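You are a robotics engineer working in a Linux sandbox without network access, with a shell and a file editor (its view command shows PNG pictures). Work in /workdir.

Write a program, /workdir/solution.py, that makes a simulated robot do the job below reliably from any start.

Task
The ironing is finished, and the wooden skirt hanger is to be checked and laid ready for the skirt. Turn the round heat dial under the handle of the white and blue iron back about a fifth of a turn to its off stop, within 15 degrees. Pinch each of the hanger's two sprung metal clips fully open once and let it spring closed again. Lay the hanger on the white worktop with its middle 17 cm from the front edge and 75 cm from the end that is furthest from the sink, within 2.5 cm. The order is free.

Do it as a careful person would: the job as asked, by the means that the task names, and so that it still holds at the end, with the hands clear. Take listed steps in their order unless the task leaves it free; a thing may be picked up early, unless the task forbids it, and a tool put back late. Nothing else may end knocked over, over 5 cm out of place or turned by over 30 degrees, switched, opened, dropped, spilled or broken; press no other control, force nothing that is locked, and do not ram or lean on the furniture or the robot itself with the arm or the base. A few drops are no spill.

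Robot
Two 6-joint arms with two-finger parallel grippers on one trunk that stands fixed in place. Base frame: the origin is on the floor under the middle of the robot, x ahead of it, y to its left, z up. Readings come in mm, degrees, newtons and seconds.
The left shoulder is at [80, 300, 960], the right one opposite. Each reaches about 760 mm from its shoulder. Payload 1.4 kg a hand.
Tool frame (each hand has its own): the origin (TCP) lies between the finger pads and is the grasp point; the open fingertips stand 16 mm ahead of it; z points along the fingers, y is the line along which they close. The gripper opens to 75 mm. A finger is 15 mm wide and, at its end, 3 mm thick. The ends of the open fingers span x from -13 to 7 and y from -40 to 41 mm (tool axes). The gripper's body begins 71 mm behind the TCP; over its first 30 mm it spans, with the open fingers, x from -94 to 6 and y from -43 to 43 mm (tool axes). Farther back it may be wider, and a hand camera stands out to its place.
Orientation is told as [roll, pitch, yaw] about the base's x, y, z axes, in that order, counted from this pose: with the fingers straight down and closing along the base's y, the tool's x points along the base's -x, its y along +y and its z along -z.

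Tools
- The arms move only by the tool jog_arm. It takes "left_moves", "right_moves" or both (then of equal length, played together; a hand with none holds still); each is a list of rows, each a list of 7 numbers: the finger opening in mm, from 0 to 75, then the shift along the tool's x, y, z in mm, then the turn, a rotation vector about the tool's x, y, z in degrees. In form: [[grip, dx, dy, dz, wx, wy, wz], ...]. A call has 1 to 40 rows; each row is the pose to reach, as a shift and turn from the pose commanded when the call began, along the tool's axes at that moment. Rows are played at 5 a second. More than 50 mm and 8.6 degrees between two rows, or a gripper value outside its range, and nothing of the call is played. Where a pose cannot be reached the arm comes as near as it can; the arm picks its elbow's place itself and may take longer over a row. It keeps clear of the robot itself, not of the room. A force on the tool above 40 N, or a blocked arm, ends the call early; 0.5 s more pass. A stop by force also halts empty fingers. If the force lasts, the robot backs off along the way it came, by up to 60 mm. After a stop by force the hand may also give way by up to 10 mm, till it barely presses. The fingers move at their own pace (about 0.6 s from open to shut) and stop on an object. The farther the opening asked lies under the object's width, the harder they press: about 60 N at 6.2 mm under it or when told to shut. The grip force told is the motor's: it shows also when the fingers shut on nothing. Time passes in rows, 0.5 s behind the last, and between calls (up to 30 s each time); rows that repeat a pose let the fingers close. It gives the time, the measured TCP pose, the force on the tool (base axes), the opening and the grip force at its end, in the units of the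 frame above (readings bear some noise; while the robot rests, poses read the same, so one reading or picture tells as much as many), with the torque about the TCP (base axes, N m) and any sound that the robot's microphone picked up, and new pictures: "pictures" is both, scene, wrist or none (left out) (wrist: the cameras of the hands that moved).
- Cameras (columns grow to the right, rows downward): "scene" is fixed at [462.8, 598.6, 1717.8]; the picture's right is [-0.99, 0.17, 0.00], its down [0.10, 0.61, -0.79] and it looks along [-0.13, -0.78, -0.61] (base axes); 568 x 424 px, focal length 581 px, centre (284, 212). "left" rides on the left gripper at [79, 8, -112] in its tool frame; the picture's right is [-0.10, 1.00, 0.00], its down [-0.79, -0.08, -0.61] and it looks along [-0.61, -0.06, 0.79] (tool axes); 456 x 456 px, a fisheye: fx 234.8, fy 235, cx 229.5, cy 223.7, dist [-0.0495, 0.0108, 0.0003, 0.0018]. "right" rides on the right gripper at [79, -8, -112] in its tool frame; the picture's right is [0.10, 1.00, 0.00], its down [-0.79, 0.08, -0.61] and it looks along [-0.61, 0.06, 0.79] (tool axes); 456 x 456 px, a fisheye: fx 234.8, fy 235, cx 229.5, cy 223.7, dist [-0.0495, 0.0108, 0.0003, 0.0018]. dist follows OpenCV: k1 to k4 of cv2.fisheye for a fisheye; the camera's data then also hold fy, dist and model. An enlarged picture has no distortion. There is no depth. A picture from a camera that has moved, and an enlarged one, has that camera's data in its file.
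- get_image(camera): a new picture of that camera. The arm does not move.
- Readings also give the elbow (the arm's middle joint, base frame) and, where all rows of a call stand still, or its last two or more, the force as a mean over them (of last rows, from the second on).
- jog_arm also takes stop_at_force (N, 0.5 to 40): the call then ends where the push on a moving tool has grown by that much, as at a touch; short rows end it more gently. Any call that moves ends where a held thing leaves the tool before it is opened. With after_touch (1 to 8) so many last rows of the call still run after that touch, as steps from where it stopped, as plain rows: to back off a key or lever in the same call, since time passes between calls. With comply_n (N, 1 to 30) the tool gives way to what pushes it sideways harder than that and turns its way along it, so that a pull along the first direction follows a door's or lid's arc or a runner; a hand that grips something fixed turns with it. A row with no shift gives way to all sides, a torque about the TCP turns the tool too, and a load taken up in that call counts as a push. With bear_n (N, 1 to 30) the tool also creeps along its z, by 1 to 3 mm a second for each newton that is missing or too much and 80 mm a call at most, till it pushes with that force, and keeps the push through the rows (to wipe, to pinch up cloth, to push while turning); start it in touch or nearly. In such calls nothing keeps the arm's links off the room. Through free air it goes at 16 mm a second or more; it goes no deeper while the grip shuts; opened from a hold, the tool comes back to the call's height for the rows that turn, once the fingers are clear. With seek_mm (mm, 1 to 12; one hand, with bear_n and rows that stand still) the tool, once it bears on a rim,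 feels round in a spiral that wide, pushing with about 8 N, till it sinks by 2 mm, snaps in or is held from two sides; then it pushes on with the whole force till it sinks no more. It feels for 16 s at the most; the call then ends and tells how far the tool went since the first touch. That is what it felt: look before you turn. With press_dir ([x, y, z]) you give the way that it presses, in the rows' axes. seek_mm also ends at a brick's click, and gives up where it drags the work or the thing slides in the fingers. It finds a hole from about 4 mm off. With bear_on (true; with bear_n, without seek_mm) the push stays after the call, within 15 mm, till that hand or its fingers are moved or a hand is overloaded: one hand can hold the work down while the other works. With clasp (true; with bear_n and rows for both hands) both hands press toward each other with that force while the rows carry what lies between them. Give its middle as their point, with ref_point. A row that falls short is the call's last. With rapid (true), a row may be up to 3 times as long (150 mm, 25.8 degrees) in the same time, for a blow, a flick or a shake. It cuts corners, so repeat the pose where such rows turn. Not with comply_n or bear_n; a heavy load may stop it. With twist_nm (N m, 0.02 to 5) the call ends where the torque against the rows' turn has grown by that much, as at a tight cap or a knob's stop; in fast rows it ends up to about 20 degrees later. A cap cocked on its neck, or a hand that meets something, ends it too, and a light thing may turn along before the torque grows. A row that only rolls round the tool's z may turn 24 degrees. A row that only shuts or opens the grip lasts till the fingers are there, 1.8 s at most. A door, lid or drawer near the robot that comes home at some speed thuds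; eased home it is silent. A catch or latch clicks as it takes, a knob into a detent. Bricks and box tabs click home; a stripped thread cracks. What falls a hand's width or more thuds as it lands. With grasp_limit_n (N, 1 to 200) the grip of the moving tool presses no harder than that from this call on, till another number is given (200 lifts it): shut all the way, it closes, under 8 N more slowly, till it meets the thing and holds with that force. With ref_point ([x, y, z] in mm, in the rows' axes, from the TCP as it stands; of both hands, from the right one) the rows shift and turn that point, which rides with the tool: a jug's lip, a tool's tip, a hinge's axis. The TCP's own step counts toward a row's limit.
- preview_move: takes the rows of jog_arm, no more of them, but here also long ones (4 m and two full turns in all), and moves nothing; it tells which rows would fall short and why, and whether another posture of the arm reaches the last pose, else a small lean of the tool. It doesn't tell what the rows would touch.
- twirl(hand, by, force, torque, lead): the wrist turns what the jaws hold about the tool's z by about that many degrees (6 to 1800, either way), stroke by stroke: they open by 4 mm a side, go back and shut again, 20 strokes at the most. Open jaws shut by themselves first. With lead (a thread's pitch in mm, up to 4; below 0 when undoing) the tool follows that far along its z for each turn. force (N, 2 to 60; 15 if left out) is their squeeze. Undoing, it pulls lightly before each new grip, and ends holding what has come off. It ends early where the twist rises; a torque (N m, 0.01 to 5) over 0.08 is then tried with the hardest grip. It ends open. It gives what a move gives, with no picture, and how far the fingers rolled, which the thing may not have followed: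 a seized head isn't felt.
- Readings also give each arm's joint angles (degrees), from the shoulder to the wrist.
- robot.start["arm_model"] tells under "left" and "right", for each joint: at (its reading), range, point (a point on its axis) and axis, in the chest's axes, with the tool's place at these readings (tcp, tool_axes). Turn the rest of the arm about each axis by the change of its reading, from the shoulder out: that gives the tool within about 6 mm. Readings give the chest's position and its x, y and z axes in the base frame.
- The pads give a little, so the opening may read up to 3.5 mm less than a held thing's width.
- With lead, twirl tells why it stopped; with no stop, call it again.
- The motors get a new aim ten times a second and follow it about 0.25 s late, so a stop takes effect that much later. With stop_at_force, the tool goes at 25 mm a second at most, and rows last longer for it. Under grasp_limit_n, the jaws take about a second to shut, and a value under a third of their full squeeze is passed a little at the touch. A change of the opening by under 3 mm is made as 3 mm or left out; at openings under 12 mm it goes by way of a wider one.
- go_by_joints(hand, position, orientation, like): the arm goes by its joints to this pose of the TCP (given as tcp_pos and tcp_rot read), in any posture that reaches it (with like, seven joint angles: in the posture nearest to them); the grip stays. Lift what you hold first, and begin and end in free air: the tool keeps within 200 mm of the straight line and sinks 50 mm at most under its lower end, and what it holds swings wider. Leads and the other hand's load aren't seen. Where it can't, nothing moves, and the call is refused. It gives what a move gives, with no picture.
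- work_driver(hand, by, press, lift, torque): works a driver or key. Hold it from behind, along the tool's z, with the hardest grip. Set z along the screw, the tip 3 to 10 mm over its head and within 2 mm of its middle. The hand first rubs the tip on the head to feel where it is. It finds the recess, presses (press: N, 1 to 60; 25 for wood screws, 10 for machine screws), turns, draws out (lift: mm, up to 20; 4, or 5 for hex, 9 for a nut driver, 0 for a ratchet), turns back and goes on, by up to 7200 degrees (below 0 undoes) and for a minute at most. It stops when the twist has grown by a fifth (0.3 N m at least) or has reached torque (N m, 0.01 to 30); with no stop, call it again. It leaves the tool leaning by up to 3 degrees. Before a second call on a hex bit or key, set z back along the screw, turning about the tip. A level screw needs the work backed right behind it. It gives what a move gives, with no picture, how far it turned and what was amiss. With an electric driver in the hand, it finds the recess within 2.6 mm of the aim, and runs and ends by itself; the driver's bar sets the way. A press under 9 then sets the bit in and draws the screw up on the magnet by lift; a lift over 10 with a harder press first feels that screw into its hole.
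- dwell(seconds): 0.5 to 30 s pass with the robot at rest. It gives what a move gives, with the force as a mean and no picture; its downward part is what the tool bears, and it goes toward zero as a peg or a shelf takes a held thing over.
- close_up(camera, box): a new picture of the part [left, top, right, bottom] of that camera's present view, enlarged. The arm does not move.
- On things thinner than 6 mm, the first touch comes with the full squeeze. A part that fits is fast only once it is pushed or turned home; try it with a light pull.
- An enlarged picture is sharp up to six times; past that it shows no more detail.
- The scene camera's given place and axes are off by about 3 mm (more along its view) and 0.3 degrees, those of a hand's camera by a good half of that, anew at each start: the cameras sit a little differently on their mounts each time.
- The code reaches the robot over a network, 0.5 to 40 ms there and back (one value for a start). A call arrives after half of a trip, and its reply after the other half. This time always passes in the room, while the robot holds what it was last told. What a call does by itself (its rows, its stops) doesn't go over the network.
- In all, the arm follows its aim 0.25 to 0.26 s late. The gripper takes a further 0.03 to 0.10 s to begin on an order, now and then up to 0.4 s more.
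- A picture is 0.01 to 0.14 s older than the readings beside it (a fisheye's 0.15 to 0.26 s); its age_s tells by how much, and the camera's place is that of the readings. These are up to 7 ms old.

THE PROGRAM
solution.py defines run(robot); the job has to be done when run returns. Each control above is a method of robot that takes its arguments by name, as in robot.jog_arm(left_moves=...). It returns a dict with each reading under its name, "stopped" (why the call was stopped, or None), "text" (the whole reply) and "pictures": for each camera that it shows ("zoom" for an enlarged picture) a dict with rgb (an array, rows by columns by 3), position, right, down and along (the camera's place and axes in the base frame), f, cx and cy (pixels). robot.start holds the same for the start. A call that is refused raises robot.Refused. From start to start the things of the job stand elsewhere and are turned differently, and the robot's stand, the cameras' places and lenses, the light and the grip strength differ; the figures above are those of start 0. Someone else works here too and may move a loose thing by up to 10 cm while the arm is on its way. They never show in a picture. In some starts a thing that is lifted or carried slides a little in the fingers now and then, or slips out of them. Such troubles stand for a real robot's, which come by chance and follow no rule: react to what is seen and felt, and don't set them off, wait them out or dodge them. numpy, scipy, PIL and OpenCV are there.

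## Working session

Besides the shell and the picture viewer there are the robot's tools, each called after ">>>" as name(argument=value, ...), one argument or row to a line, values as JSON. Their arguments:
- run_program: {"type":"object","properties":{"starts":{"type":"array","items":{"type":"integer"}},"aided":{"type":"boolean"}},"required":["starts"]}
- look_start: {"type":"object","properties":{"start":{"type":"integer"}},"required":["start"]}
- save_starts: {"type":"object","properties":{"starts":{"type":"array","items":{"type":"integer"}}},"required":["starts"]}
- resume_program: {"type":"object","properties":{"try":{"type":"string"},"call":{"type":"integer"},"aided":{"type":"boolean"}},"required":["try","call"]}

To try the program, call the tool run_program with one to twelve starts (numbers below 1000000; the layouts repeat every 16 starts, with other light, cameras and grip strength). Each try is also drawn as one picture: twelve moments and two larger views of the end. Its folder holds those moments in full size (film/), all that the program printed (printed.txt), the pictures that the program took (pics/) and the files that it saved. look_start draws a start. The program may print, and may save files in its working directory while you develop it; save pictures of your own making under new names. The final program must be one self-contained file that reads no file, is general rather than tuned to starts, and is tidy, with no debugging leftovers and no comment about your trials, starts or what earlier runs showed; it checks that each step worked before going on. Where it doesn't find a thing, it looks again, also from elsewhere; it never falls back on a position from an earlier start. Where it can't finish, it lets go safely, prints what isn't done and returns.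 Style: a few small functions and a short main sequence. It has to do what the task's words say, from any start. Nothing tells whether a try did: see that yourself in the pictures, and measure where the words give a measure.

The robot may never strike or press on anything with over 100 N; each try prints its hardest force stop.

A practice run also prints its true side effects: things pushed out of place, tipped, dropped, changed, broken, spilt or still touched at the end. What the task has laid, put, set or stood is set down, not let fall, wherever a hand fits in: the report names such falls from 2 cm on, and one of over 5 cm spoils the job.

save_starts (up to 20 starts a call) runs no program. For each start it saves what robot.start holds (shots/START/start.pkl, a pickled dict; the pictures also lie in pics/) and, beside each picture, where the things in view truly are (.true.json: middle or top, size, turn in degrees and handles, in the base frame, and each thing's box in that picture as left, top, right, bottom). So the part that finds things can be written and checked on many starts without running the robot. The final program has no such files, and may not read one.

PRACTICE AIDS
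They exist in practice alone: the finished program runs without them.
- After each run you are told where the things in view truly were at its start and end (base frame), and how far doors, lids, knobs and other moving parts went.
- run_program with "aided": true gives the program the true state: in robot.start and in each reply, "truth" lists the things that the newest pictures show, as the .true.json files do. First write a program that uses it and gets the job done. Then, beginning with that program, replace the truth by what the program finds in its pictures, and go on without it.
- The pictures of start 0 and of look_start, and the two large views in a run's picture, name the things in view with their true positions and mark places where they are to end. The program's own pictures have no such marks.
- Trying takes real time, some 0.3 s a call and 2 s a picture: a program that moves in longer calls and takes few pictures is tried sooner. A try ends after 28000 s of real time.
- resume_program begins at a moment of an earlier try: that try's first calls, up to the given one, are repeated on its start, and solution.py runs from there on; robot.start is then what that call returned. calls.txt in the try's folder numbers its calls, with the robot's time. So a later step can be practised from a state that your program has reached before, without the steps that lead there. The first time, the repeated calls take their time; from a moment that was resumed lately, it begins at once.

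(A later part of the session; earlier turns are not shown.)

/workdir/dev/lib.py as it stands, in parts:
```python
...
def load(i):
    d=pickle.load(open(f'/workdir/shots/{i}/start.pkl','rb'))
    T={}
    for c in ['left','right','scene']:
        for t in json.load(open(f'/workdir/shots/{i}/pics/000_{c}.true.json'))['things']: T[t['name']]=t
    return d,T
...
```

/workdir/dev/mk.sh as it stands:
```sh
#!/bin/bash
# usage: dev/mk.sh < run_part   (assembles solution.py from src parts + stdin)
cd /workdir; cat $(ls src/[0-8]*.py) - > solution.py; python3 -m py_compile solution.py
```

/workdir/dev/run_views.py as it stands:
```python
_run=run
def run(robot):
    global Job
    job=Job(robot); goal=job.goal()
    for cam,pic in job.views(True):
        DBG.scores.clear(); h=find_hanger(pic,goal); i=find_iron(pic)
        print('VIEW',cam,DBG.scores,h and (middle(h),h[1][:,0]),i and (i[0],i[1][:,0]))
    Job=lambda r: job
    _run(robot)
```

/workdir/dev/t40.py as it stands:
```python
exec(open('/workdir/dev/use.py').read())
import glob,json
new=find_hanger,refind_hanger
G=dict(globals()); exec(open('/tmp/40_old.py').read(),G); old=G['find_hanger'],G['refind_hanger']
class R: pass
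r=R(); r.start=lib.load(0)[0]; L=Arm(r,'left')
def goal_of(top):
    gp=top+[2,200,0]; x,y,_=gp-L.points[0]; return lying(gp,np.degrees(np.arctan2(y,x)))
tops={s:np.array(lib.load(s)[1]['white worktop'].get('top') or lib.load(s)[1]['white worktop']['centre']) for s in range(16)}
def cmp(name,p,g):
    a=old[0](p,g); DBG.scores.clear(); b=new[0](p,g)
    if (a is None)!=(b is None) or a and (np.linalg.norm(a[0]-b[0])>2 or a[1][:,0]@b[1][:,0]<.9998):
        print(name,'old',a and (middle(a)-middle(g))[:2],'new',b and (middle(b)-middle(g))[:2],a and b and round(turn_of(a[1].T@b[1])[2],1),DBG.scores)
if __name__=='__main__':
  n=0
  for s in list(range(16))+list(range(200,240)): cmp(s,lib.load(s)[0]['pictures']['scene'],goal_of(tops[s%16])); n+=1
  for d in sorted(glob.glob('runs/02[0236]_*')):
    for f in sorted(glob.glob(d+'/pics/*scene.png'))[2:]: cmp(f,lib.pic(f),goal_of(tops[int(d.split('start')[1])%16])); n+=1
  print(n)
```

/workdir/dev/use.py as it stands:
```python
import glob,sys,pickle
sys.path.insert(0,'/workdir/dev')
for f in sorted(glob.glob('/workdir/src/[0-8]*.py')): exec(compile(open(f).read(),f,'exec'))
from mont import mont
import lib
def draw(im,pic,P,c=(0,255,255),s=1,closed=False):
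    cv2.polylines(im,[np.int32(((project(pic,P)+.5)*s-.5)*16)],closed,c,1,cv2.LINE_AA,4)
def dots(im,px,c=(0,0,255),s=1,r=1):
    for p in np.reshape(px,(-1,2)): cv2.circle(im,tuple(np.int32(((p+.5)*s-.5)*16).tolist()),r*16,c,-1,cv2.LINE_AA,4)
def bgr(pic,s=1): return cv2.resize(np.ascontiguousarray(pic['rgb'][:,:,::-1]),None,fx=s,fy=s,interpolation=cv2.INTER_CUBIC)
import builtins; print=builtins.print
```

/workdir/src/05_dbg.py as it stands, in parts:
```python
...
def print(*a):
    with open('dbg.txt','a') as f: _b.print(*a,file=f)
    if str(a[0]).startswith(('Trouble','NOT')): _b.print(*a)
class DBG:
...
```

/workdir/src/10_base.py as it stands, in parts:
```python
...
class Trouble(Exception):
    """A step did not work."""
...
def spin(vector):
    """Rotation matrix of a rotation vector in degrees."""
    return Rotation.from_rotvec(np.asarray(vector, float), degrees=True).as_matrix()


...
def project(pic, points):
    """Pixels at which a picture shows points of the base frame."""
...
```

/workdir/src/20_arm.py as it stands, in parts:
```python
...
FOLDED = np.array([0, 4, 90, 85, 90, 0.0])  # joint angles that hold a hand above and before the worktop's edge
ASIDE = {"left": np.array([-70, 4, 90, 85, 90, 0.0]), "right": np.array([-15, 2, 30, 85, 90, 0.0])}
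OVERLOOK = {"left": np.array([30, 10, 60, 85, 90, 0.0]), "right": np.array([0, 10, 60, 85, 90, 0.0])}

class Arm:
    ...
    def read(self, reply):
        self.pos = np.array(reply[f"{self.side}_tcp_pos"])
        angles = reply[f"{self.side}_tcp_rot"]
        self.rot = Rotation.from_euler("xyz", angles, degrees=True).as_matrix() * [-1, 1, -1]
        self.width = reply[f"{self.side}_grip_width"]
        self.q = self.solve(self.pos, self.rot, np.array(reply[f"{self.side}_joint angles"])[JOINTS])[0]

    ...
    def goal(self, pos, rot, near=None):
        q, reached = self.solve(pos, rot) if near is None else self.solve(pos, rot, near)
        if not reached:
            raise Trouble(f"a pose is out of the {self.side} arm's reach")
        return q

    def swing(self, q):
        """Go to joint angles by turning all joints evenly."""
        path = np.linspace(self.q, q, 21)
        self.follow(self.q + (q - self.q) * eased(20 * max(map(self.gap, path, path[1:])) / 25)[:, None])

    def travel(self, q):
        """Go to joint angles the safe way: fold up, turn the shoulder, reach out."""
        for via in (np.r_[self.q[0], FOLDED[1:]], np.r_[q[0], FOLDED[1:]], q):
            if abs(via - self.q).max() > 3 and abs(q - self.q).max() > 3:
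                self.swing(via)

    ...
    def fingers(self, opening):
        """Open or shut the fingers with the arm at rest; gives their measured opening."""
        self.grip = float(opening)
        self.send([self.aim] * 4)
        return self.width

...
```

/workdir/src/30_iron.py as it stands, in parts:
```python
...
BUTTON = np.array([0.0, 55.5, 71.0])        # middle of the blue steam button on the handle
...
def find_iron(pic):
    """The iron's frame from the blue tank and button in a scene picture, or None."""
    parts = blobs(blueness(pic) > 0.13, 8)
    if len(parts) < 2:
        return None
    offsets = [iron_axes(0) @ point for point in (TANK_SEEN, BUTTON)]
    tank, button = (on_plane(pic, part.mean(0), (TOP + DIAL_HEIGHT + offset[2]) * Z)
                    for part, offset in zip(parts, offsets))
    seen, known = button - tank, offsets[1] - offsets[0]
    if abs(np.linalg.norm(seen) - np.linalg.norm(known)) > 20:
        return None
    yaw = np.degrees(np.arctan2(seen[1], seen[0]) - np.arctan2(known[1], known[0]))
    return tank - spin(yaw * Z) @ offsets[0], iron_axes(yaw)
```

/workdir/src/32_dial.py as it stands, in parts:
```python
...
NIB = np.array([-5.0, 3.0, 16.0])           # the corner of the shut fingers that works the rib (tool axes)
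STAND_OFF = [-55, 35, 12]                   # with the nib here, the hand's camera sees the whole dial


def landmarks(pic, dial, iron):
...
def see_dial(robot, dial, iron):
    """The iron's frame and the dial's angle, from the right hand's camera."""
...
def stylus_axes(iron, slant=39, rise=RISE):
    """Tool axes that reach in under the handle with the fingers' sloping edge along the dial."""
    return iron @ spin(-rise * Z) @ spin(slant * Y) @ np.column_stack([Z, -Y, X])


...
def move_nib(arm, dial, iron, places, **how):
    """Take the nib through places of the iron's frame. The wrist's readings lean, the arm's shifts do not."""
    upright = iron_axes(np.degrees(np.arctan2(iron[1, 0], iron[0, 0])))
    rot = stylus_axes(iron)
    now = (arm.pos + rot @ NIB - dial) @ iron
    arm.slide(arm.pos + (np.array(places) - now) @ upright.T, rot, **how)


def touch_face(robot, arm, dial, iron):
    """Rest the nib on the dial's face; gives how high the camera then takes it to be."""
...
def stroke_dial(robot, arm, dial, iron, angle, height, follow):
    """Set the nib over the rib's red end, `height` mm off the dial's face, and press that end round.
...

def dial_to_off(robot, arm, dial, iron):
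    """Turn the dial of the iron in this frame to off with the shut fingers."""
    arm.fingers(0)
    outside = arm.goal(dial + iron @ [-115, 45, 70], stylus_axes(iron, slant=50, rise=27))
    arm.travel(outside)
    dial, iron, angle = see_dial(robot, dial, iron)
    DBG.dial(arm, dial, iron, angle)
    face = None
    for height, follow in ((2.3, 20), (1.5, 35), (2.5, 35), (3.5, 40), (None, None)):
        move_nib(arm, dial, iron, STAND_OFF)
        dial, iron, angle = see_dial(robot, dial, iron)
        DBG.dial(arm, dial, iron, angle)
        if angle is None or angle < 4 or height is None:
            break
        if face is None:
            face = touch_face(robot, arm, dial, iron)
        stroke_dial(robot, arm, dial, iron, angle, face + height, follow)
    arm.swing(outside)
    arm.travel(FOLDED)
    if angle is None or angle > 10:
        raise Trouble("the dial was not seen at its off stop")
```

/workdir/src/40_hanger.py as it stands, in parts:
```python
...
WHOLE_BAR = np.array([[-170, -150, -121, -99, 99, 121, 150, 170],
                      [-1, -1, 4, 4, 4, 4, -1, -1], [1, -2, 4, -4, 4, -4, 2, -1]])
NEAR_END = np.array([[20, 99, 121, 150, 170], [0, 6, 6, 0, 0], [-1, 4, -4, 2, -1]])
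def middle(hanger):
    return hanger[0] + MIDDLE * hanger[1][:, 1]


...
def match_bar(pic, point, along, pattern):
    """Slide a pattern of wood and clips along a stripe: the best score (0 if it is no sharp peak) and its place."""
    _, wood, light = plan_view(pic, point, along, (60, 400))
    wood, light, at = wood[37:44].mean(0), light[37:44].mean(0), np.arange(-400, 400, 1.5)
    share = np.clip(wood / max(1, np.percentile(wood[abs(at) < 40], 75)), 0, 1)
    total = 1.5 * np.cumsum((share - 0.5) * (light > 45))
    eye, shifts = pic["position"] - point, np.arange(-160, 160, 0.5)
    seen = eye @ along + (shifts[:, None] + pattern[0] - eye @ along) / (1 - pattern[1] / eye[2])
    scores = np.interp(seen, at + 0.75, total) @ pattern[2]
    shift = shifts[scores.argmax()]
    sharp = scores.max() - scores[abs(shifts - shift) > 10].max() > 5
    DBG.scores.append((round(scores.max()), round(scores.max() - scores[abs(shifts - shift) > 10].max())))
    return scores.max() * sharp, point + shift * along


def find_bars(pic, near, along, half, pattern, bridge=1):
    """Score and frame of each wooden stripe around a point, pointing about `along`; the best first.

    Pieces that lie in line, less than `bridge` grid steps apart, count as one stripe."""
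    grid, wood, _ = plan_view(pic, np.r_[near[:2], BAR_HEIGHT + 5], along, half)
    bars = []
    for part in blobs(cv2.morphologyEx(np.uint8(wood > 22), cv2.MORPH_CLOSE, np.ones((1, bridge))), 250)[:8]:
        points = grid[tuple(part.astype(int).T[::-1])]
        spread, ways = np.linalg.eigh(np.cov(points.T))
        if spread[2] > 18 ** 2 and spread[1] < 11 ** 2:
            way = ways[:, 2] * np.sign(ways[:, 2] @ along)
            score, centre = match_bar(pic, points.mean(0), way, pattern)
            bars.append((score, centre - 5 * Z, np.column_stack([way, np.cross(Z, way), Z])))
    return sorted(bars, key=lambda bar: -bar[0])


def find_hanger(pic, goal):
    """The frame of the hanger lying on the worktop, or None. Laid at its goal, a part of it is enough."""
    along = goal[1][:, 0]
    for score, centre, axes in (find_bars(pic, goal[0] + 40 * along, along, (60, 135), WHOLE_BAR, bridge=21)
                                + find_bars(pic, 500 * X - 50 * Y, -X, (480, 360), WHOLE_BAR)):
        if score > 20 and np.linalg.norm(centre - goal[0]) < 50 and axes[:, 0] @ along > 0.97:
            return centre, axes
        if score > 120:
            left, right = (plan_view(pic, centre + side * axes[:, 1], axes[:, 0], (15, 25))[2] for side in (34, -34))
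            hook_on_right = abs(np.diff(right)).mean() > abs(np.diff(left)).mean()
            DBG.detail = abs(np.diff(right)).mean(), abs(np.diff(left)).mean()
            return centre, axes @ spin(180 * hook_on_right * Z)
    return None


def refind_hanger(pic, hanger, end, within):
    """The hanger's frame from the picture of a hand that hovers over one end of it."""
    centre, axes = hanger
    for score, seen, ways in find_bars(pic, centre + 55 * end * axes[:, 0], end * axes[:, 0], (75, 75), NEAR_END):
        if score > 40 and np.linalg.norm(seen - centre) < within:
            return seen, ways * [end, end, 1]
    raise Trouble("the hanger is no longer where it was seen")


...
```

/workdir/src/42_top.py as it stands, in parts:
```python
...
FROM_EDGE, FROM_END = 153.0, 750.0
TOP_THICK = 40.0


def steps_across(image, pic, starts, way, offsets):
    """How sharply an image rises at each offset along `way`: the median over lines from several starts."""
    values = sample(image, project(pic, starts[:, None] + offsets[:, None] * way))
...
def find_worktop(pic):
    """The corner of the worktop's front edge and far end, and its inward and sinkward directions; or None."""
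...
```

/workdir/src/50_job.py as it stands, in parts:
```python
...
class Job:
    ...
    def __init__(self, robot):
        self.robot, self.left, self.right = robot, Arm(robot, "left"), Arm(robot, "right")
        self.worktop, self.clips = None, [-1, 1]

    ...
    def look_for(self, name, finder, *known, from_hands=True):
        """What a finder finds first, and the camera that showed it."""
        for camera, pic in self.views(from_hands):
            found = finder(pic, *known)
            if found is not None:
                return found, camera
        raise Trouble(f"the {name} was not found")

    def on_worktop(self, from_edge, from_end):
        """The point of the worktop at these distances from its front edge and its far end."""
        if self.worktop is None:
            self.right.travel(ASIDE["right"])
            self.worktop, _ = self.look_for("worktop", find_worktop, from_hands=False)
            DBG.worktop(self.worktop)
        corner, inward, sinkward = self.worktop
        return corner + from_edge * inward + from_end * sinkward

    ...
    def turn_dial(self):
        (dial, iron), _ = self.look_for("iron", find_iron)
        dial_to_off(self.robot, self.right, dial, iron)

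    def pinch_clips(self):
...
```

View /workdir/dev/m.png

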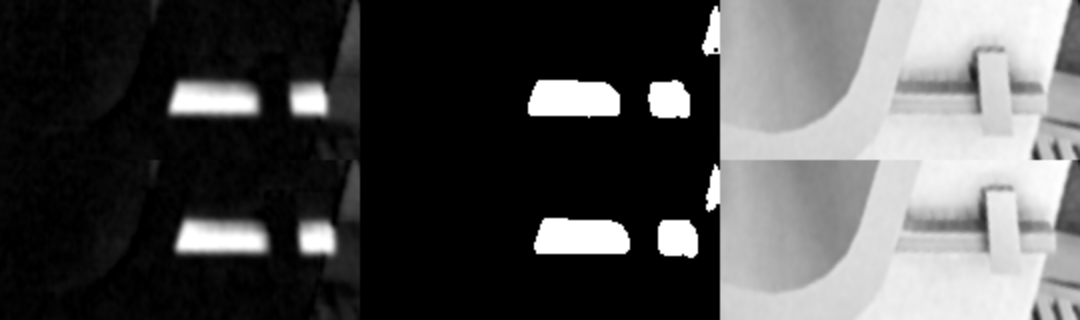

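```bash
cd /workdir && python3 - <<'E'
s=open('src/40_hanger.py').read()
s=s.replace('def find_bars(pic, near, along, half, pattern, bridge=1):','def find_bars(pic, near, along, half, pattern, least, bridge=1):')
s=s.replace('Score and frame of each wooden stripe around a point, pointing about `along`; the best first.','Score and frame of each stripe around a point that fits a pattern, pointing about `along`; the best first.')
s=s.replace('return sorted(bars, key=lambda bar: -bar[0])','return sorted((bar for bar in bars if bar[0] > least), key=lambda bar: -bar[0])')
s=s.replace('> 10].max() > 5','> 10].max() > 10')
a=s.index('    for score, centre, axes in (find_bars'); b=s.index('            return centre, axes\n')
s=s[:a]+'''    whole = find_bars(pic, 500 * X - 50 * Y, -X, (480, 360), WHOLE_BAR, 85)
    ends = find_bars(pic, goal[0] + 95 * along, along, (60, 80), NEAR_END, 40, bridge=21)
    for score, centre, axes in whole + ends:
        if np.linalg.norm(centre - goal[0]) < 50 and axes[:, 0] @ along > 0.97:
'''+s[b:]
s=s.replace('''    for score, seen, ways in find_bars(pic, centre + 55 * end * axes[:, 0], end * axes[:, 0], (75, 75), NEAR_END):
        if score > 40 and np''','''    for _, seen, ways in find_bars(pic, centre + 55 * end * axes[:, 0], end * axes[:, 0], (75, 75), NEAR_END, 40):
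        if np''')
open('src/40_hanger.py','w').write(s)
E
python3 dev/t40.py | cut -c1-200 | awk 'NR<3||!/start44/'; cat > /tmp/a.py <<'E'
__name__='x'; exec(open('/workdir/dev/t40.py').read())
rng=np.random.default_rng(0); res=[]; false=[]
for d in sorted(glob.glob('runs/02[0236]_*')):
    if d.endswith(('44','226')): continue
    g=goal_of(tops[int(d.split('start')[1])%16]); p=lib.pic(sorted(glob.glob(d+'/pics/*scene.png'))[-1])
    DBG.scores.clear(); h=find_hanger(p,g); false+=sorted(DBG.scores[:-1])[:-1]
    for k in range(14):
        q=dict(p); im=p['rgb'].copy(); r=rng.uniform(60,200); c=h[0]+h[1]@[rng.uniform(-150,150),-r+rng.uniform(-5,70),0]
        P=project(p,c+r*spin(np.arange(0,360,5)[:,None]*Z)@X); cv2.fillPoly(im,[np.int32(P)],(170,168,165),cv2.LINE_AA); q['rgb']=im
        g2=g[0]+np.r_[rng.normal(0,8,2),0],g[1]
        o=find_hanger(q,g2); res.append(-1 if o is None else np.linalg.norm(middle(o)-middle(h)))
res=np.array(res); print(len(res),(res<0).sum(),np.sort(res)[-25:]); print(sorted(false)[-12:], sorted(false,key=lambda v:v[1])[-8:])
E
python3 /tmp/a.py
```

```text
runs/023_start44/pics/186_scene.png old [16.8  6.6] new [14.6  8.1] -5.4 [(80, 9), (55, 10), (81, 15), (45, 3), (67, 33)]
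runs/023_start44/pics/189_scene.png old [16.8  6.6] new [14.5  8. ] -5.5 [(82, 13), (54, 11), (80, 15), (44, 3), (68, 33)]
runs/026_start226/pics/160_scene.png old None new [ -1.9 -13.5] None [(83, 8), (78, 6), (44, 3), (70, 31)]
runs/026_start226/pics/163_scene.png old None new [ -2.  -12.3] None [(85, 7), (76, 5), (45, 4), (70, 34)]
runs/026_start226/pics/191_scene.png old None new [-4.9  5.3] None [(86, 7), (78, 9), (50, 5), (73, 36)]
runs/026_start226/pics/192_scene.png old None new [-4.9  5.2] None [(84, 8), (78, 7), (51, 6), (73, 36)]
196
252 131 [ 2.2  2.2  2.3  2.3  2.3  2.5  2.5  2.5  2.5  2.8  3.1  3.2  3.4  3.6  3.7  3.8  3.8  3.9  4.9  5.2  5.4  5.7  6.2 54.2 60.6]
[(68, 5), (70, 6), (70, 7), (72, 12), (74, 7), (76, 10), (76, 11), (80, 2), (81, 3), (81, 3), (99, 3), (103, 6)] [(51, 7), (50, 10), (76, 10), (76, 11), (38, 11), (72, 12), (60, 14), (61, 16)]
```

```bash
cd /workdir && sed -i 's/np.linalg.norm(centre - goal\[0\]) < 50/np.linalg.norm(centre - goal[0]) < 35/; s/if score > 120:/if score > 105:/' src/40_hanger.py && sed -i 's/"right": np.array(\[0, 10, 60/"right": np.array([20, 10, 60/' src/20_arm.py && ls runs/026_start209 && cat > /tmp/a.py <<'E'
__name__='x'; exec(open('/workdir/dev/t40.py').read())
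import re
end={35:(533,95),37:(532,100),38:(488,60),39:(482,44),40:(484,46),41:(487,109),42:(483,91),43:(479,47),44:(499,110),45:(485,96),46:(481,3),226:(476,204),209:(532,132),239:(485,201),222:(483,-4),210:(475,197)}
rows=[]
for d in sorted(glob.glob('runs/02[236]_*')):
    s=int(d.split('start')[1]); top=tops[s%16]; t=open(d+'/dbg.txt').read(); fs=sorted(glob.glob(d+'/pics/*scene.png'))
    num=lambda x: np.array(x.split(),float)
    ge=num(re.search(r'goal \[(.*?)\]',t).group(1))-top-[-10,200,0]
    hand=num(re.findall(r'dial \[(.*?)\]',t)[1])-top-[95,-421,108]
    sc=find_iron(lib.pic(fs[0]))[0]-top-[95,-421,108]
    he=middle(find_hanger(lib.pic(fs[-1]),goal_of(top)))[:2]-end[s]
    rows.append([s,*(ge[:2]-he),ge[1],he[1],sc[1],hand[1],hand[2],sc[1]-hand[1]])
rows=np.array(rows); print(rows)
k=np.polyfit(rows[:,-1],rows[:,2],1); print(np.array2string(k,precision=2),rows[:,2].std(),(rows[:,2]-np.polyval(k,rows[:,-1])).std())
E
python3 /tmp/a.py
```

```text
calls.txt
dbg.txt
film
film.png
pics
printed.txt
solution.py
[[ 35.   -1.4  -5.5 -13.9  -8.4 -13.4   1.    0.  -14.4]
 [ 37.   -2.7   2.4   1.2  -1.2  -3.2   3.    4.   -6.2]
 [ 38.    0.5  10.1  17.2   7.1   7.2   2.    5.    5.2]
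 [ 39.   -0.2  -1.5  -2.9  -1.4  -8.4  -2.    3.   -6.4]
 [ 40.   -2.7  -2.6 -12.   -9.4 -15.4  -2.    5.  -13.4]
 [ 41.    0.1   7.7  11.1   3.4   2.4   5.   -1.   -2.6]
 [ 42.    0.9  -4.5  -5.8  -1.3 -12.6  -5.   -5.   -7.6]
 [ 43.   -1.9   2.6   4.2   1.6  -4.8   6.    2.  -10.8]
 [ 44.    0.7   4.3   2.2  -2.1  -5.1  -2.   -1.   -3.1]
 [ 45.   -2.   -2.6  -7.8  -5.2 -16.    0.    0.  -16. ]
 [ 46.   -2.1   4.4   1.2  -3.2  -4.9   0.    5.   -4.9]
 [209.   -1.6 -21.  -35.3 -14.3 -38.5   0.    3.  -38.5]
 [210.   -5.1  -0.1  -4.7  -4.6  -6.1   5.    5.  -11.1]
 [222.   -1.2  -1.9   4.3   6.2  -1.8   1.    5.   -2.8]
 [226.   -0.3  -2.9  -1.7   1.2  -8.8   1.    6.   -9.8]
 [239.   -0.7  -1.7  -0.7   1.  -15.5  -5.   -3.  -10.5]]
[0.68 5.66] 6.7324923782787724 2.754953964127165
```

```bash
cd /workdir && cat > /tmp/a.py <<'E'
__name__='x'; exec(open('/workdir/dev/t40.py').read())
data=[]
for s in list(range(16))+list(range(200,240)):
    d,T=lib.load(s); p=d['pictures']['scene']; top=tops[s%16]
    h=find_hanger(p,goal_of(top)); w=find_worktop(p)
    if w is None: continue
    ew=(w[0]+141*w[1]+750*w[2]-top-[-10,200,0])[:2]; eh=(middle(h)-T['skirt hanger']['centre'])[:2]
    if abs(ew-eh).max()>15: continue
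    data.append((p,top,ew,eh))
def res(v,show=False):
    global TANK_SEEN,BUTTON
    TANK_SEEN=np.array([-18.9+v[0],16.3+v[1],-20.6+v[2]]); BUTTON=np.array([0+v[3],55.5+v[4],71.]); o=[]
    for p,top,ew,eh in data:
        i=find_iron(p); e=(i[0]-top-[95,-421,108])[:2]-[eh[0],.75*ew[1]+.25*eh[1]]; yaw=np.degrees(np.arctan2(i[1][1,0],i[1][0,0]))+110
        o.append([*e,yaw,*(p['position']-top)])
    o=np.array(o)
    if show: print(v,len(o),'mean',o[:,:3].mean(0),'sd',o[:,:3].std(0)); return o
    return np.r_[o[:,:3].ravel(),v/3]
o=res(np.zeros(5),True); print(o[np.argsort(o[:,3])][::3])
f=least_squares(res,np.zeros(5),diff_step=None,x_scale=1.0); res(f.x,True)
res(np.array([6,0,0,6,0.]),True); res(np.array([0,4,0,0,4.]),True)
E
python3 /tmp/a.py
```

```text
[0. 0. 0. 0. 0.] 50 mean [ 1.2 -6.2 -1.5] sd [1.9 4.  2.7]
[[   0.5   -4.1    0.8 -457.1  712.9 1205.2]
 [  -0.1   -4.4    1.9 -221.5  734.   881.2]
 [   0.8   -3.7   -0.3 -148.6  809.4  730. ]
 [   1.9   -5.2    0.4  -80.3  699.1  744.1]
 [   2.    -6.     1.5    2.9  659.   987.5]
 [   5.3   -6.7   -1.1   52.3  560.6  960.5]
 [   3.9   -7.9   -1.4   72.3  645.7  829. ]
 [   1.1   -8.    -0.7   97.2  771.7  872.5]
 [   3.2   -4.4   -1.2  133.4  700.1  751.1]
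 [   0.7   -2.9    0.4  150.7  792.2  679. ]
 [   0.1   -4.7   -3.7  189.8  475.3  968.5]
 [   1.7   -5.8   -1.2  220.1  612.1  858.7]
 [   2.4   -8.2   -2.8  235.4  905.7 1193.4]
 [   0.3   -7.3   -2.2  258.3  644.9  676.7]
 [   0.    -7.6   -4.3  288.1  699.   788.5]
 [  -4.   -17.4  -10.   314.1  722.6  740.3]
 [   1.1  -10.7   -2.8  323.4  409.2  939.3]]
[ 4.6  0.4 -3.5  2.6  0.9] 50 mean [-0.1  0.   0. ] sd [1.7 3.9 2.7]
[6. 0. 0. 6. 0.] 50 mean [ 3.4 -0.7 -1.5] sd [1.7 4.  2.7]
[0. 4. 0. 0. 4.] 50 mean [ 1.7 -0.3 -1.6] sd [1.9 4.1 2.7]
```

```bash
cd /workdir && sed -i 's/^TANK_SEEN = .*/TANK_SEEN = np.array([-14.3, 16.7, -24.1])  # where the middle of the blue tank shows from the side/; s/^BUTTON = .*/BUTTON_SEEN = np.array([2.6, 56.4, 71.0])   # the same of the blue steam button on the handle/; s/(TANK_SEEN, BUTTON)/(TANK_SEEN, BUTTON_SEEN)/' src/30_iron.py && cat > /tmp/a.py <<'E'
__name__='x'; exec(open('/workdir/dev/t40.py').read())
import re
end={35:(533,95),37:(532,100),38:(488,60),39:(482,44),40:(484,46),41:(487,109),42:(483,91),43:(479,47),44:(499,110),45:(485,96),46:(481,3),226:(476,204),209:(532,132),239:(485,201),222:(483,-4),210:(475,197)}
rows=[]
for d in sorted(glob.glob('runs/02[236]_*')):
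    s=int(d.split('start')[1]); top=tops[s%16]; t=open(d+'/dbg.txt').read(); fs=sorted(glob.glob(d+'/pics/*scene.png'))
    num=lambda x: np.array(x.split(),float)
    ge=num(re.search(r'goal \[(.*?)\]',t).group(1))-top-[-10,200,0]
    hand=[(num(x)-top-[95,-421,108])[1] for x in re.findall(r'dial \[(.*?)\]',t)]
    sc=find_iron(lib.pic(fs[0]))[0]-top-[95,-421,108]
    he=middle(find_hanger(lib.pic(fs[-1]),goal_of(top)))[:2]-end[s]
    rows.append([s,(ge[:2]-he)[1],sc[1],hand[0],hand[1],hand[-1]])
rows=np.array(rows); print(rows.T)
for c in (3,4,5):
    x=rows[:,2]-rows[:,c]; k=np.polyfit(x,rows[:,1],1); r=rows[:,1]-.55*x; print(c,np.array2string(k,precision=2),'%.1f %.1f'%(r.mean(),r.std()),r)
E
python3 /tmp/a.py
```

```text
[[ 35.   37.   38.   39.   40.   41.   42.   43.   44.   45.   46.  209.  210.  222.  226.  239. ]
 [ -5.5   2.4  10.1  -1.5  -2.6   7.7  -4.5   2.6   4.3  -2.6   4.4 -21.   -0.1  -1.9  -2.9  -1.7]
 [ -6.9   2.9  13.3  -1.6  -9.4   8.4  -5.9   1.6   1.4  -9.9   1.7 -31.7  -0.1   5.3  -1.6  -8.9]
 [  3.    4.    2.    0.    1.    4.   -3.    5.    0.    1.    2.    0.    4.    3.    1.   -2. ]
 [  1.    3.    2.   -2.   -2.    5.   -5.    6.   -2.    0.    0.    0.    5.    1.    1.   -5. ]
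 [  4.    5.    4.    1.    1.    7.   -2.    9.    1.    2.    2.    3.    7.    3.    3.   -3. ]]
3 [0.69 2.06] 1.5 2.9 [-0.1  3.1  3.9 -0.6  3.1  5.3 -2.9  4.5  3.5  3.3  4.6 -3.6  2.2 -3.2 -1.4  2.1]
4 [0.67 1.28] 0.9 3.1 [-1.2  2.5  3.9 -1.7  1.5  5.9 -4.   5.   2.4  2.8  3.5 -3.6  2.7 -4.3 -1.4  0.4]
5 [0.66 2.85] 2.2 3.1 [ 0.5  3.6  5.  -0.   3.1  7.  -2.3  6.7  4.   3.9  4.6 -1.9  3.8 -3.2 -0.3  1.5]
```

```bash
cd /workdir && python3 - <<'E'
def sub(f,a,b):
    s=open(f).read(); assert s.count(a)==1,(f,a,s.count(a)); open(f,'w').write(s.replace(a,b))
s=open('src/32_dial.py').read()
a=s.index('def dial_to_off')
s=s[:a]+'''def face_dial(robot, arm, dial, iron):
    """Bring the shut fingers before the iron; gives its frame as the hand's camera sees it."""
    arm.fingers(0)
    arm.travel(arm.goal(dial + iron @ [-115, 45, 70], stylus_axes(iron, slant=50, rise=27)))
    dial, iron, _ = see_dial(robot, dial, iron)
    DBG.dial(arm, dial, iron, _)
    return dial, iron


def dial_to_off(robot, arm, dial, iron):
    """Reach in under the handle, stroke the dial till it is seen at off, and come out again."""
    outside, face = arm.q, None
    for stroke in (*STROKES, None):
        move_nib(arm, dial, iron, STAND_OFF)
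        dial, iron, angle = see_dial(robot, dial, iron)
        DBG.dial(arm, dial, iron, angle)
        if angle is None or angle < 4 or stroke is None:
            break
        if face is None:
            face = touch_face(robot, arm, dial, iron)
        height, follow = stroke
        stroke_dial(robot, arm, dial, iron, angle, face + height, follow)
    arm.swing(outside)
    arm.travel(FOLDED)
    if angle is None or angle > 10:
        raise Trouble("the dial was not seen at its off stop")


'''
s=s.replace('''STAND_OFF = [-55, 35, 12]                   # with the nib here, the hand's camera sees the whole dial
''','''STAND_OFF = [-55, 35, 12]                   # with the nib here, the hand's camera sees the whole dial
STROKES = (2.3, 20), (1.5, 35), (2.5, 35), (3.5, 40)    # the nib's height over the face, and its follow-through
''')
open('src/32_dial.py','w').write(s)
sub('src/50_job.py','''        (dial, iron), _ = self.look_for("iron", find_iron)
        dial_to_off(self.robot, self.right, dial, iron)
''','''        (guess, iron), camera = self.look_for("iron", find_iron)
        dial, iron = face_dial(self.robot, self.right, guess, iron)
        if camera == "scene" and np.linalg.norm(guess - dial) < 45:
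            self.far_error = FAR_SHARE * (guess - dial)[1]
        DBG.say('far', guess - dial)
        dial_to_off(self.robot, self.right, dial, iron)
''')
sub('src/50_job.py','self.worktop, self.clips = None, [-1, 1]','self.worktop, self.far_error, self.clips = None, 0.0, [-1, 1]')
sub('src/50_job.py','from_end * sinkward','(from_end - self.far_error) * sinkward')
sub('src/42_top.py','''TOP_THICK = 40.0
''','''TOP_THICK = 40.0
# A slight tilt of the scene camera misplaces far things more than near ones. This share of
# its error at the iron is its error in the stretch from the far end to the hanger's place.
FAR_SHARE = 0.6
''')
E
dev/mk.sh < dev/run_views.py
```

```text
(no output)
```

>>> run_program(
  starts=[44,206,213,225],
)

```text
start 44: the program ran to its end; ended at 329 s after 168 calls; force stops 0; side effects: none; picture: runs/027_start44/film.png
truly, at the start (base frame, mm): steam iron heat dial middle [575.0, -521.0, 1018.0], turned to 70.0 degrees (shut 0.0, open 270.0); skirt hanger left clip middle [587.0, -230.0, 923.0], turned to -0.0 degrees (shut 0.0, open 22.0); skirt hanger right clip middle [367.0, -230.0, 923.0], turned to -0.0 degrees (shut 0.0, open 22.0); skirt hanger middle [477.0, -251.0, 916.0], turned -180.0 degrees; white worktop top [480.0, -100.0, 910.0], turned -180.0 degrees; washer extra rinse button middle [305.0, 467.0, 730.0], slid to -0.0 (shut 0.0, open 3.0); washer spin speed button middle [305.0, 511.0, 730.0], slid to -0.0 (shut 0.0, open 3.0); washer start button middle [305.0, 423.0, 730.0], slid to -0.0 (shut 0.0, open 3.0); boiler mains switch middle [211.0, -637.0, 1101.0], turned to 10.0 degrees (shut -10.0, open 10.0); steam iron middle [569.0, -519.0, 1035.0], turned 160.0 degrees; detergent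 drawer middle [367.0, 660.0, 736.0], slid to 0.0 (shut 0.0, open 150.0); washer programme dial middle [299.0, 220.0, 754.0], turned to 0.0 degrees (shut 0.0, open 300.0); steam iron cord middle [621.0, -588.0, 918.0]
truly, at the end (base frame, mm): steam iron heat dial middle [575.0, -521.0, 1018.0], turned to 0.0 degrees (shut 0.0, open 270.0); skirt hanger left clip middle [594.0, 74.0, 923.0], turned to -0.0 degrees (shut 0.0, open 22.0); skirt hanger right clip middle [397.0, 172.0, 923.0], turned to -0.0 degrees (shut 0.0, open 22.0); skirt hanger middle [486.0, 104.0, 916.0], turned 154.0 degrees; white worktop top [480.0, -100.0, 910.0], turned -180.0 degrees; washer spin speed button middle [305.0, 511.0, 730.0], slid to -0.0 (shut 0.0, open 3.0); washer extra rinse button middle [305.0, 467.0, 730.0], slid to -0.0 (shut 0.0, open 3.0); washer start button middle [305.0, 423.0, 730.0], slid to -0.0 (shut 0.0, open 3.0); steam iron middle [569.0, -519.0, 1035.0], turned 160.0 degrees; detergent drawer middle [367.0, 660.0, 736.0], slid to 0.0 (shut 0.0, open 150.0); steam iron cord middle [621.0, -588.0, 918.0]
truly, parts that move: steam iron heat dial turns from 0 (shut) to 270 (open) degrees: 70 at the start, -0 to 70 on the way, 0 at the end; skirt hanger left clip turns from 0 (shut) to 22 (open) degrees: -0 at the start, -0 to 22 on the way, -0 at the end; skirt hanger right clip turns from 0 (shut) to 22 (open) degrees: -0 at the start, -0 to 22 on the way, -0 at the end; washer extra rinse button slides from 0 (shut) to 3 (open) mm: -0 at the start, -0 to -0 on the way, -0 at the end; washer spin speed button slides from 0 (shut) to 3 (open) mm: -0 at the start, -0 to -0 on the way, -0 at the end; washer start button slides from 0 (shut) to 3 (open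) mm: -0 at the start, -0 to -0 on the way, -0 at the end; boiler mains switch turns from -10 (shut) to 10 (open) degrees: 10 at the start, 10 to 10 on the way, 10 at the end; detergent drawer slides from 0 (shut) to 150 (open) mm: 0 at the start, 0 to 0 on the way, 0 at the end

start 206: the program ran to its end; ended at 300 s after 149 calls; force stops 0; side effects: none; picture: runs/027_start206/film.png
truly, at the start (base frame, mm): steam iron heat dial middle [575.0, -621.0, 1018.0], turned to 70.0 degrees (shut 0.0, open 270.0); skirt hanger left clip middle [551.0, -194.0, 923.0], turned to -0.0 degrees (shut 0.0, open 22.0); skirt hanger right clip middle [331.0, -194.0, 923.0], turned to -0.0 degrees (shut 0.0, open 22.0); skirt hanger middle [441.0, -215.0, 916.0], turned -180.0 degrees; white worktop top [480.0, -200.0, 910.0], turned -180.0 degrees; washer start button middle [305.0, 323.0, 730.0], slid to -0.0 (shut 0.0, open 3.0); washer extra rinse button middle [305.0, 367.0, 730.0], slid to -0.0 (shut 0.0, open 3.0); washer spin speed button middle [305.0, 411.0, 730.0], slid to -0.0 (shut 0.0, open 3.0); washer programme dial middle [299.0, 120.0, 754.0], turned to 0.0 degrees (shut 0.0, open 300.0); steam iron middle [569.0, -619.0, 1035.0], turned 160.0 degrees; detergent drawer middle [367.0, 560.0, 736.0], slid to 0.0 (shut 0.0, open 150.0); handkerchief middle [718.0, 372.0, 918.0], its own corners [[817.0, 483.0, 919.0], [610.0, 468.0, 918.0], [619.0, 261.0, 918.0], [826.0, 274.0, 918.0]], 100% lying open
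truly, at the end (base frame, mm): steam iron heat dial middle [575.0, -621.0, 1018.0], turned to 0.0 degrees (shut 0.0, open 270.0); skirt hanger left clip middle [585.0, -43.0, 923.0], turned to -0.0 degrees (shut 0.0, open 22.0); skirt hanger right clip middle [403.0, 81.0, 923.0], turned to -0.0 degrees (shut 0.0, open 22.0); skirt hanger middle [482.0, 1.0, 916.0], turned 146.0 degrees; white worktop top [480.0, -200.0, 910.0], turned -180.0 degrees; washer start button middle [305.0, 323.0, 730.0], slid to -0.0 (shut 0.0, open 3.0); boiler mains switch middle [211.0, -737.0, 1101.0], turned to 10.0 degrees (shut -10.0, open 10.0)
truly, parts that move: steam iron heat dial turns from 0 (shut) to 270 (open) degrees: 70 at the start, -0 to 70 on the way, 0 at the end; skirt hanger left clip turns from 0 (shut) to 22 (open) degrees: -0 at the start, -0 to 22 on the way, -0 at the end; skirt hanger right clip turns from 0 (shut) to 22 (open) degrees: -0 at the start, -0 to 22 on the way, -0 at the end; washer start button slides from 0 (shut) to 3 (open) mm: -0 at the start, -0 to -0 on the way, -0 at the end; washer extra rinse button slides from 0 (shut) to 3 (open) mm: -0 at the start, -0 to -0 on the way, -0 at the end; washer spin speed button slides from 0 (shut) to 3 (open) mm: -0 at the start, -0 to -0 on the way, -0 at the end; washer programme dial turns from 0 (shut) to 300 (open) degrees: 0 at the start, 0 to 0 on the way, 0 at the end; detergent drawer slides from 0 (shut) to 150 (open) mm: 0 at the start, 0 to 0 on the way, 0 at the end

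start 213: the program ran to its end; ended at 299 s after 154 calls; force stops 0; side effects: none; picture: runs/027_start213/film.png
truly, at the start (base frame, mm): steam iron heat dial middle [625.0, -521.0, 1018.0], turned to 70.0 degrees (shut 0.0, open 270.0); skirt hanger left clip middle [619.0, -261.0, 923.0], turned to -0.0 degrees (shut 0.0, open 22.0); skirt hanger right clip middle [399.0, -261.0, 923.0], turned to -0.0 degrees (shut 0.0, open 22.0); skirt hanger middle [509.0, -282.0, 916.0], turned -180.0 degrees; white worktop top [530.0, -100.0, 910.0], turned -180.0 degrees; washer programme dial middle [349.0, 220.0, 754.0], turned to 0.0 degrees (shut 0.0, open 300.0); washer start button middle [355.0, 423.0, 730.0], slid to -0.0 (shut 0.0, open 3.0); washer extra rinse button middle [355.0, 467.0, 730.0], slid to -0.0 (shut 0.0, open 3.0); washer spin speed button middle [355.0, 511.0, 730.0], slid to -0.0 (shut 0.0, open 3.0); bucket handle middle [399.0, 31.0, 666.0], turned to -0.0 degrees (shut 0.0, open 200.0); detergent drawer middle [417.0, 660.0, 736.0], slid to 0.0 (shut 0.0, open 150.0); bucket middle [452.0, -45.0, 601.0], turned -180.0 degrees; steam iron middle [619.0, -519.0, 1035.0], turned 160.0 degrees
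truly, at the end (base frame, mm): steam iron heat dial middle [625.0, -521.0, 1018.0], turned to 0.0 degrees (shut 0.0, open 270.0); skirt hanger left clip middle [636.0, 79.0, 923.0], turned to -0.0 degrees (shut 0.0, open 22.0); skirt hanger right clip middle [431.0, 157.0, 923.0], turned to -0.0 degrees (shut 0.0, open 22.0); skirt hanger middle [526.0, 98.0, 916.0], turned 159.0 degrees; white worktop top [530.0, -100.0, 910.0], turned -180.0 degrees; boiler mains switch middle [261.0, -637.0, 1101.0], turned to 10.0 degrees (shut -10.0, open 10.0); washer spin speed button middle [355.0, 511.0, 730.0], slid to -0.0 (shut 0.0, open 3.0); washer extra rinse button middle [355.0, 467.0, 730.0], slid to -0.0 (shut 0.0, open 3.0); washer start button middle [355.0, 423.0, 730.0], slid to -0.0 (shut 0.0, open 3.0); steam iron middle [619.0, -519.0, 1035.0], turned 160.0 degrees; detergent drawer middle [417.0, 660.0, 736.0], slid to 0.0 (shut 0.0, open 150.0)
truly, parts that move: steam iron heat dial turns from 0 (shut) to 270 (open) degrees: 70 at the start, -0 to 70 on the way, 0 at the end; skirt hanger left clip turns from 0 (shut) to 22 (open) degrees: -0 at the start, -0 to 22 on the way, -0 at the end; skirt hanger right clip turns from 0 (shut) to 22 (open) degrees: -0 at the start, -0 to 22 on the way, -0 at the end; washer programme dial turns from 0 (shut) to 300 (open) degrees: 0 at the start, 0 to 0 on the way, 0 at the end; washer start button slides from 0 (shut) to 3 (open) mm: -0 at the start, -0 to -0 on the way, -0 at the end; washer extra rinse button slides from 0 (shut) to 3 (open) mm: -0 at the start, -0 to -0 on the way, -0 at the end; washer spin speed button slides from 0 (shut) to 3 (open) mm: -0 at the start, -0 to -0 on the way, -0 at the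 end; bucket handle turns from 0 (shut) to 200 (open) degrees: -0 at the start, -0 to -0 on the way, -0 at the end
Trouble in the step 'pinch both clips': the hanger is no longer where it was seen

start 225: the program ran to its end; ended at 259 s after 135 calls; force stops 0; side effects: none; picture: runs/027_start225/film.png
truly, at the start (base frame, mm): steam iron heat dial middle [625.0, -471.0, 1018.0], turned to 70.0 degrees (shut 0.0, open 270.0); skirt hanger left clip middle [629.0, -260.0, 923.0], turned to -0.0 degrees (shut 0.0, open 22.0); skirt hanger right clip middle [409.0, -260.0, 923.0], turned to -0.0 degrees (shut 0.0, open 22.0); skirt hanger middle [519.0, -281.0, 916.0], turned -180.0 degrees; white worktop top [530.0, -50.0, 910.0], turned -180.0 degrees; washer programme dial middle [349.0, 270.0, 754.0], turned to 0.0 degrees (shut 0.0, open 300.0); washer start button middle [355.0, 473.0, 730.0], slid to -0.0 (shut 0.0, open 3.0); washer extra rinse button middle [355.0, 517.0, 730.0], slid to -0.0 (shut 0.0, open 3.0); washer spin speed button middle [355.0, 561.0, 730.0], slid to -0.0 (shut 0.0, open 3.0); bucket handle middle [399.0, 81.0, 666.0], turned to -0.0 degrees (shut 0.0, open 200.0); boiler mains switch middle [261.0, -587.0, 1101.0], turned to 10.0 degrees (shut -10.0, open 10.0); steam iron middle [619.0, -469.0, 1035.0], turned 160.0 degrees; steam iron cord middle [671.0, -538.0, 918.0]; bucket middle [452.0, 5.0, 601.0], turned -180.0 degrees
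truly, at the end (base frame, mm): steam iron heat dial middle [625.0, -471.0, 1018.0], turned to 0.0 degrees (shut 0.0, open 270.0); skirt hanger left clip middle [642.0, 137.0, 923.0], turned to -0.0 degrees (shut 0.0, open 22.0); skirt hanger right clip middle [431.0, 201.0, 923.0], turned to -0.0 degrees (shut 0.0, open 22.0); skirt hanger middle [530.0, 149.0, 916.0], turned 163.0 degrees; white worktop top [530.0, -50.0, 910.0], turned -180.0 degrees; washer extra rinse button middle [355.0, 517.0, 730.0], slid to -0.0 (shut 0.0, open 3.0); washer spin speed button middle [355.0, 561.0, 730.0], slid to -0.0 (shut 0.0, open 3.0); washer start button middle [355.0, 473.0, 730.0], slid to -0.0 (shut 0.0, open 3.0); steam iron middle [619.0, -469.0, 1035.0], turned 160.0 degrees; washer programme dial middle [349.0, 270.0, 754.0], turned to 0.0 degrees (shut 0.0, open 300.0); detergent drawer middle [417.0, 710.0, 736.0], slid to 0.0 (shut 0.0, open 150.0); steam iron cord middle [671.0, -538.0, 918.0]
truly, parts that move: steam iron heat dial turns from 0 (shut) to 270 (open) degrees: 70 at the start, -0 to 70 on the way, 0 at the end; skirt hanger left clip turns from 0 (shut) to 22 (open) degrees: -0 at the start, -0 to 22 on the way, -0 at the end; skirt hanger right clip turns from 0 (shut) to 22 (open) degrees: -0 at the start, -0 to 22 on the way, -0 at the end; washer programme dial turns from 0 (shut) to 300 (open) degrees: 0 at the start, 0 to 0 on the way, 0 at the end; washer start button slides from 0 (shut) to 3 (open) mm: -0 at the start, -0 to -0 on the way, -0 at the end; washer extra rinse button slides from 0 (shut) to 3 (open) mm: -0 at the start, -0 to -0 on the way, -0 at the end; washer spin speed button slides from 0 (shut) to 3 (open) mm: -0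 at the start, -0 to -0 on the way, -0 at the end; bucket handle turns from 0 (shut) to 200 (open) degrees: -0 at the start, -0 to -0 on the way, -0 at the end
Trouble in the step 'pinch both clips': the hanger is no longer where it was seen
```

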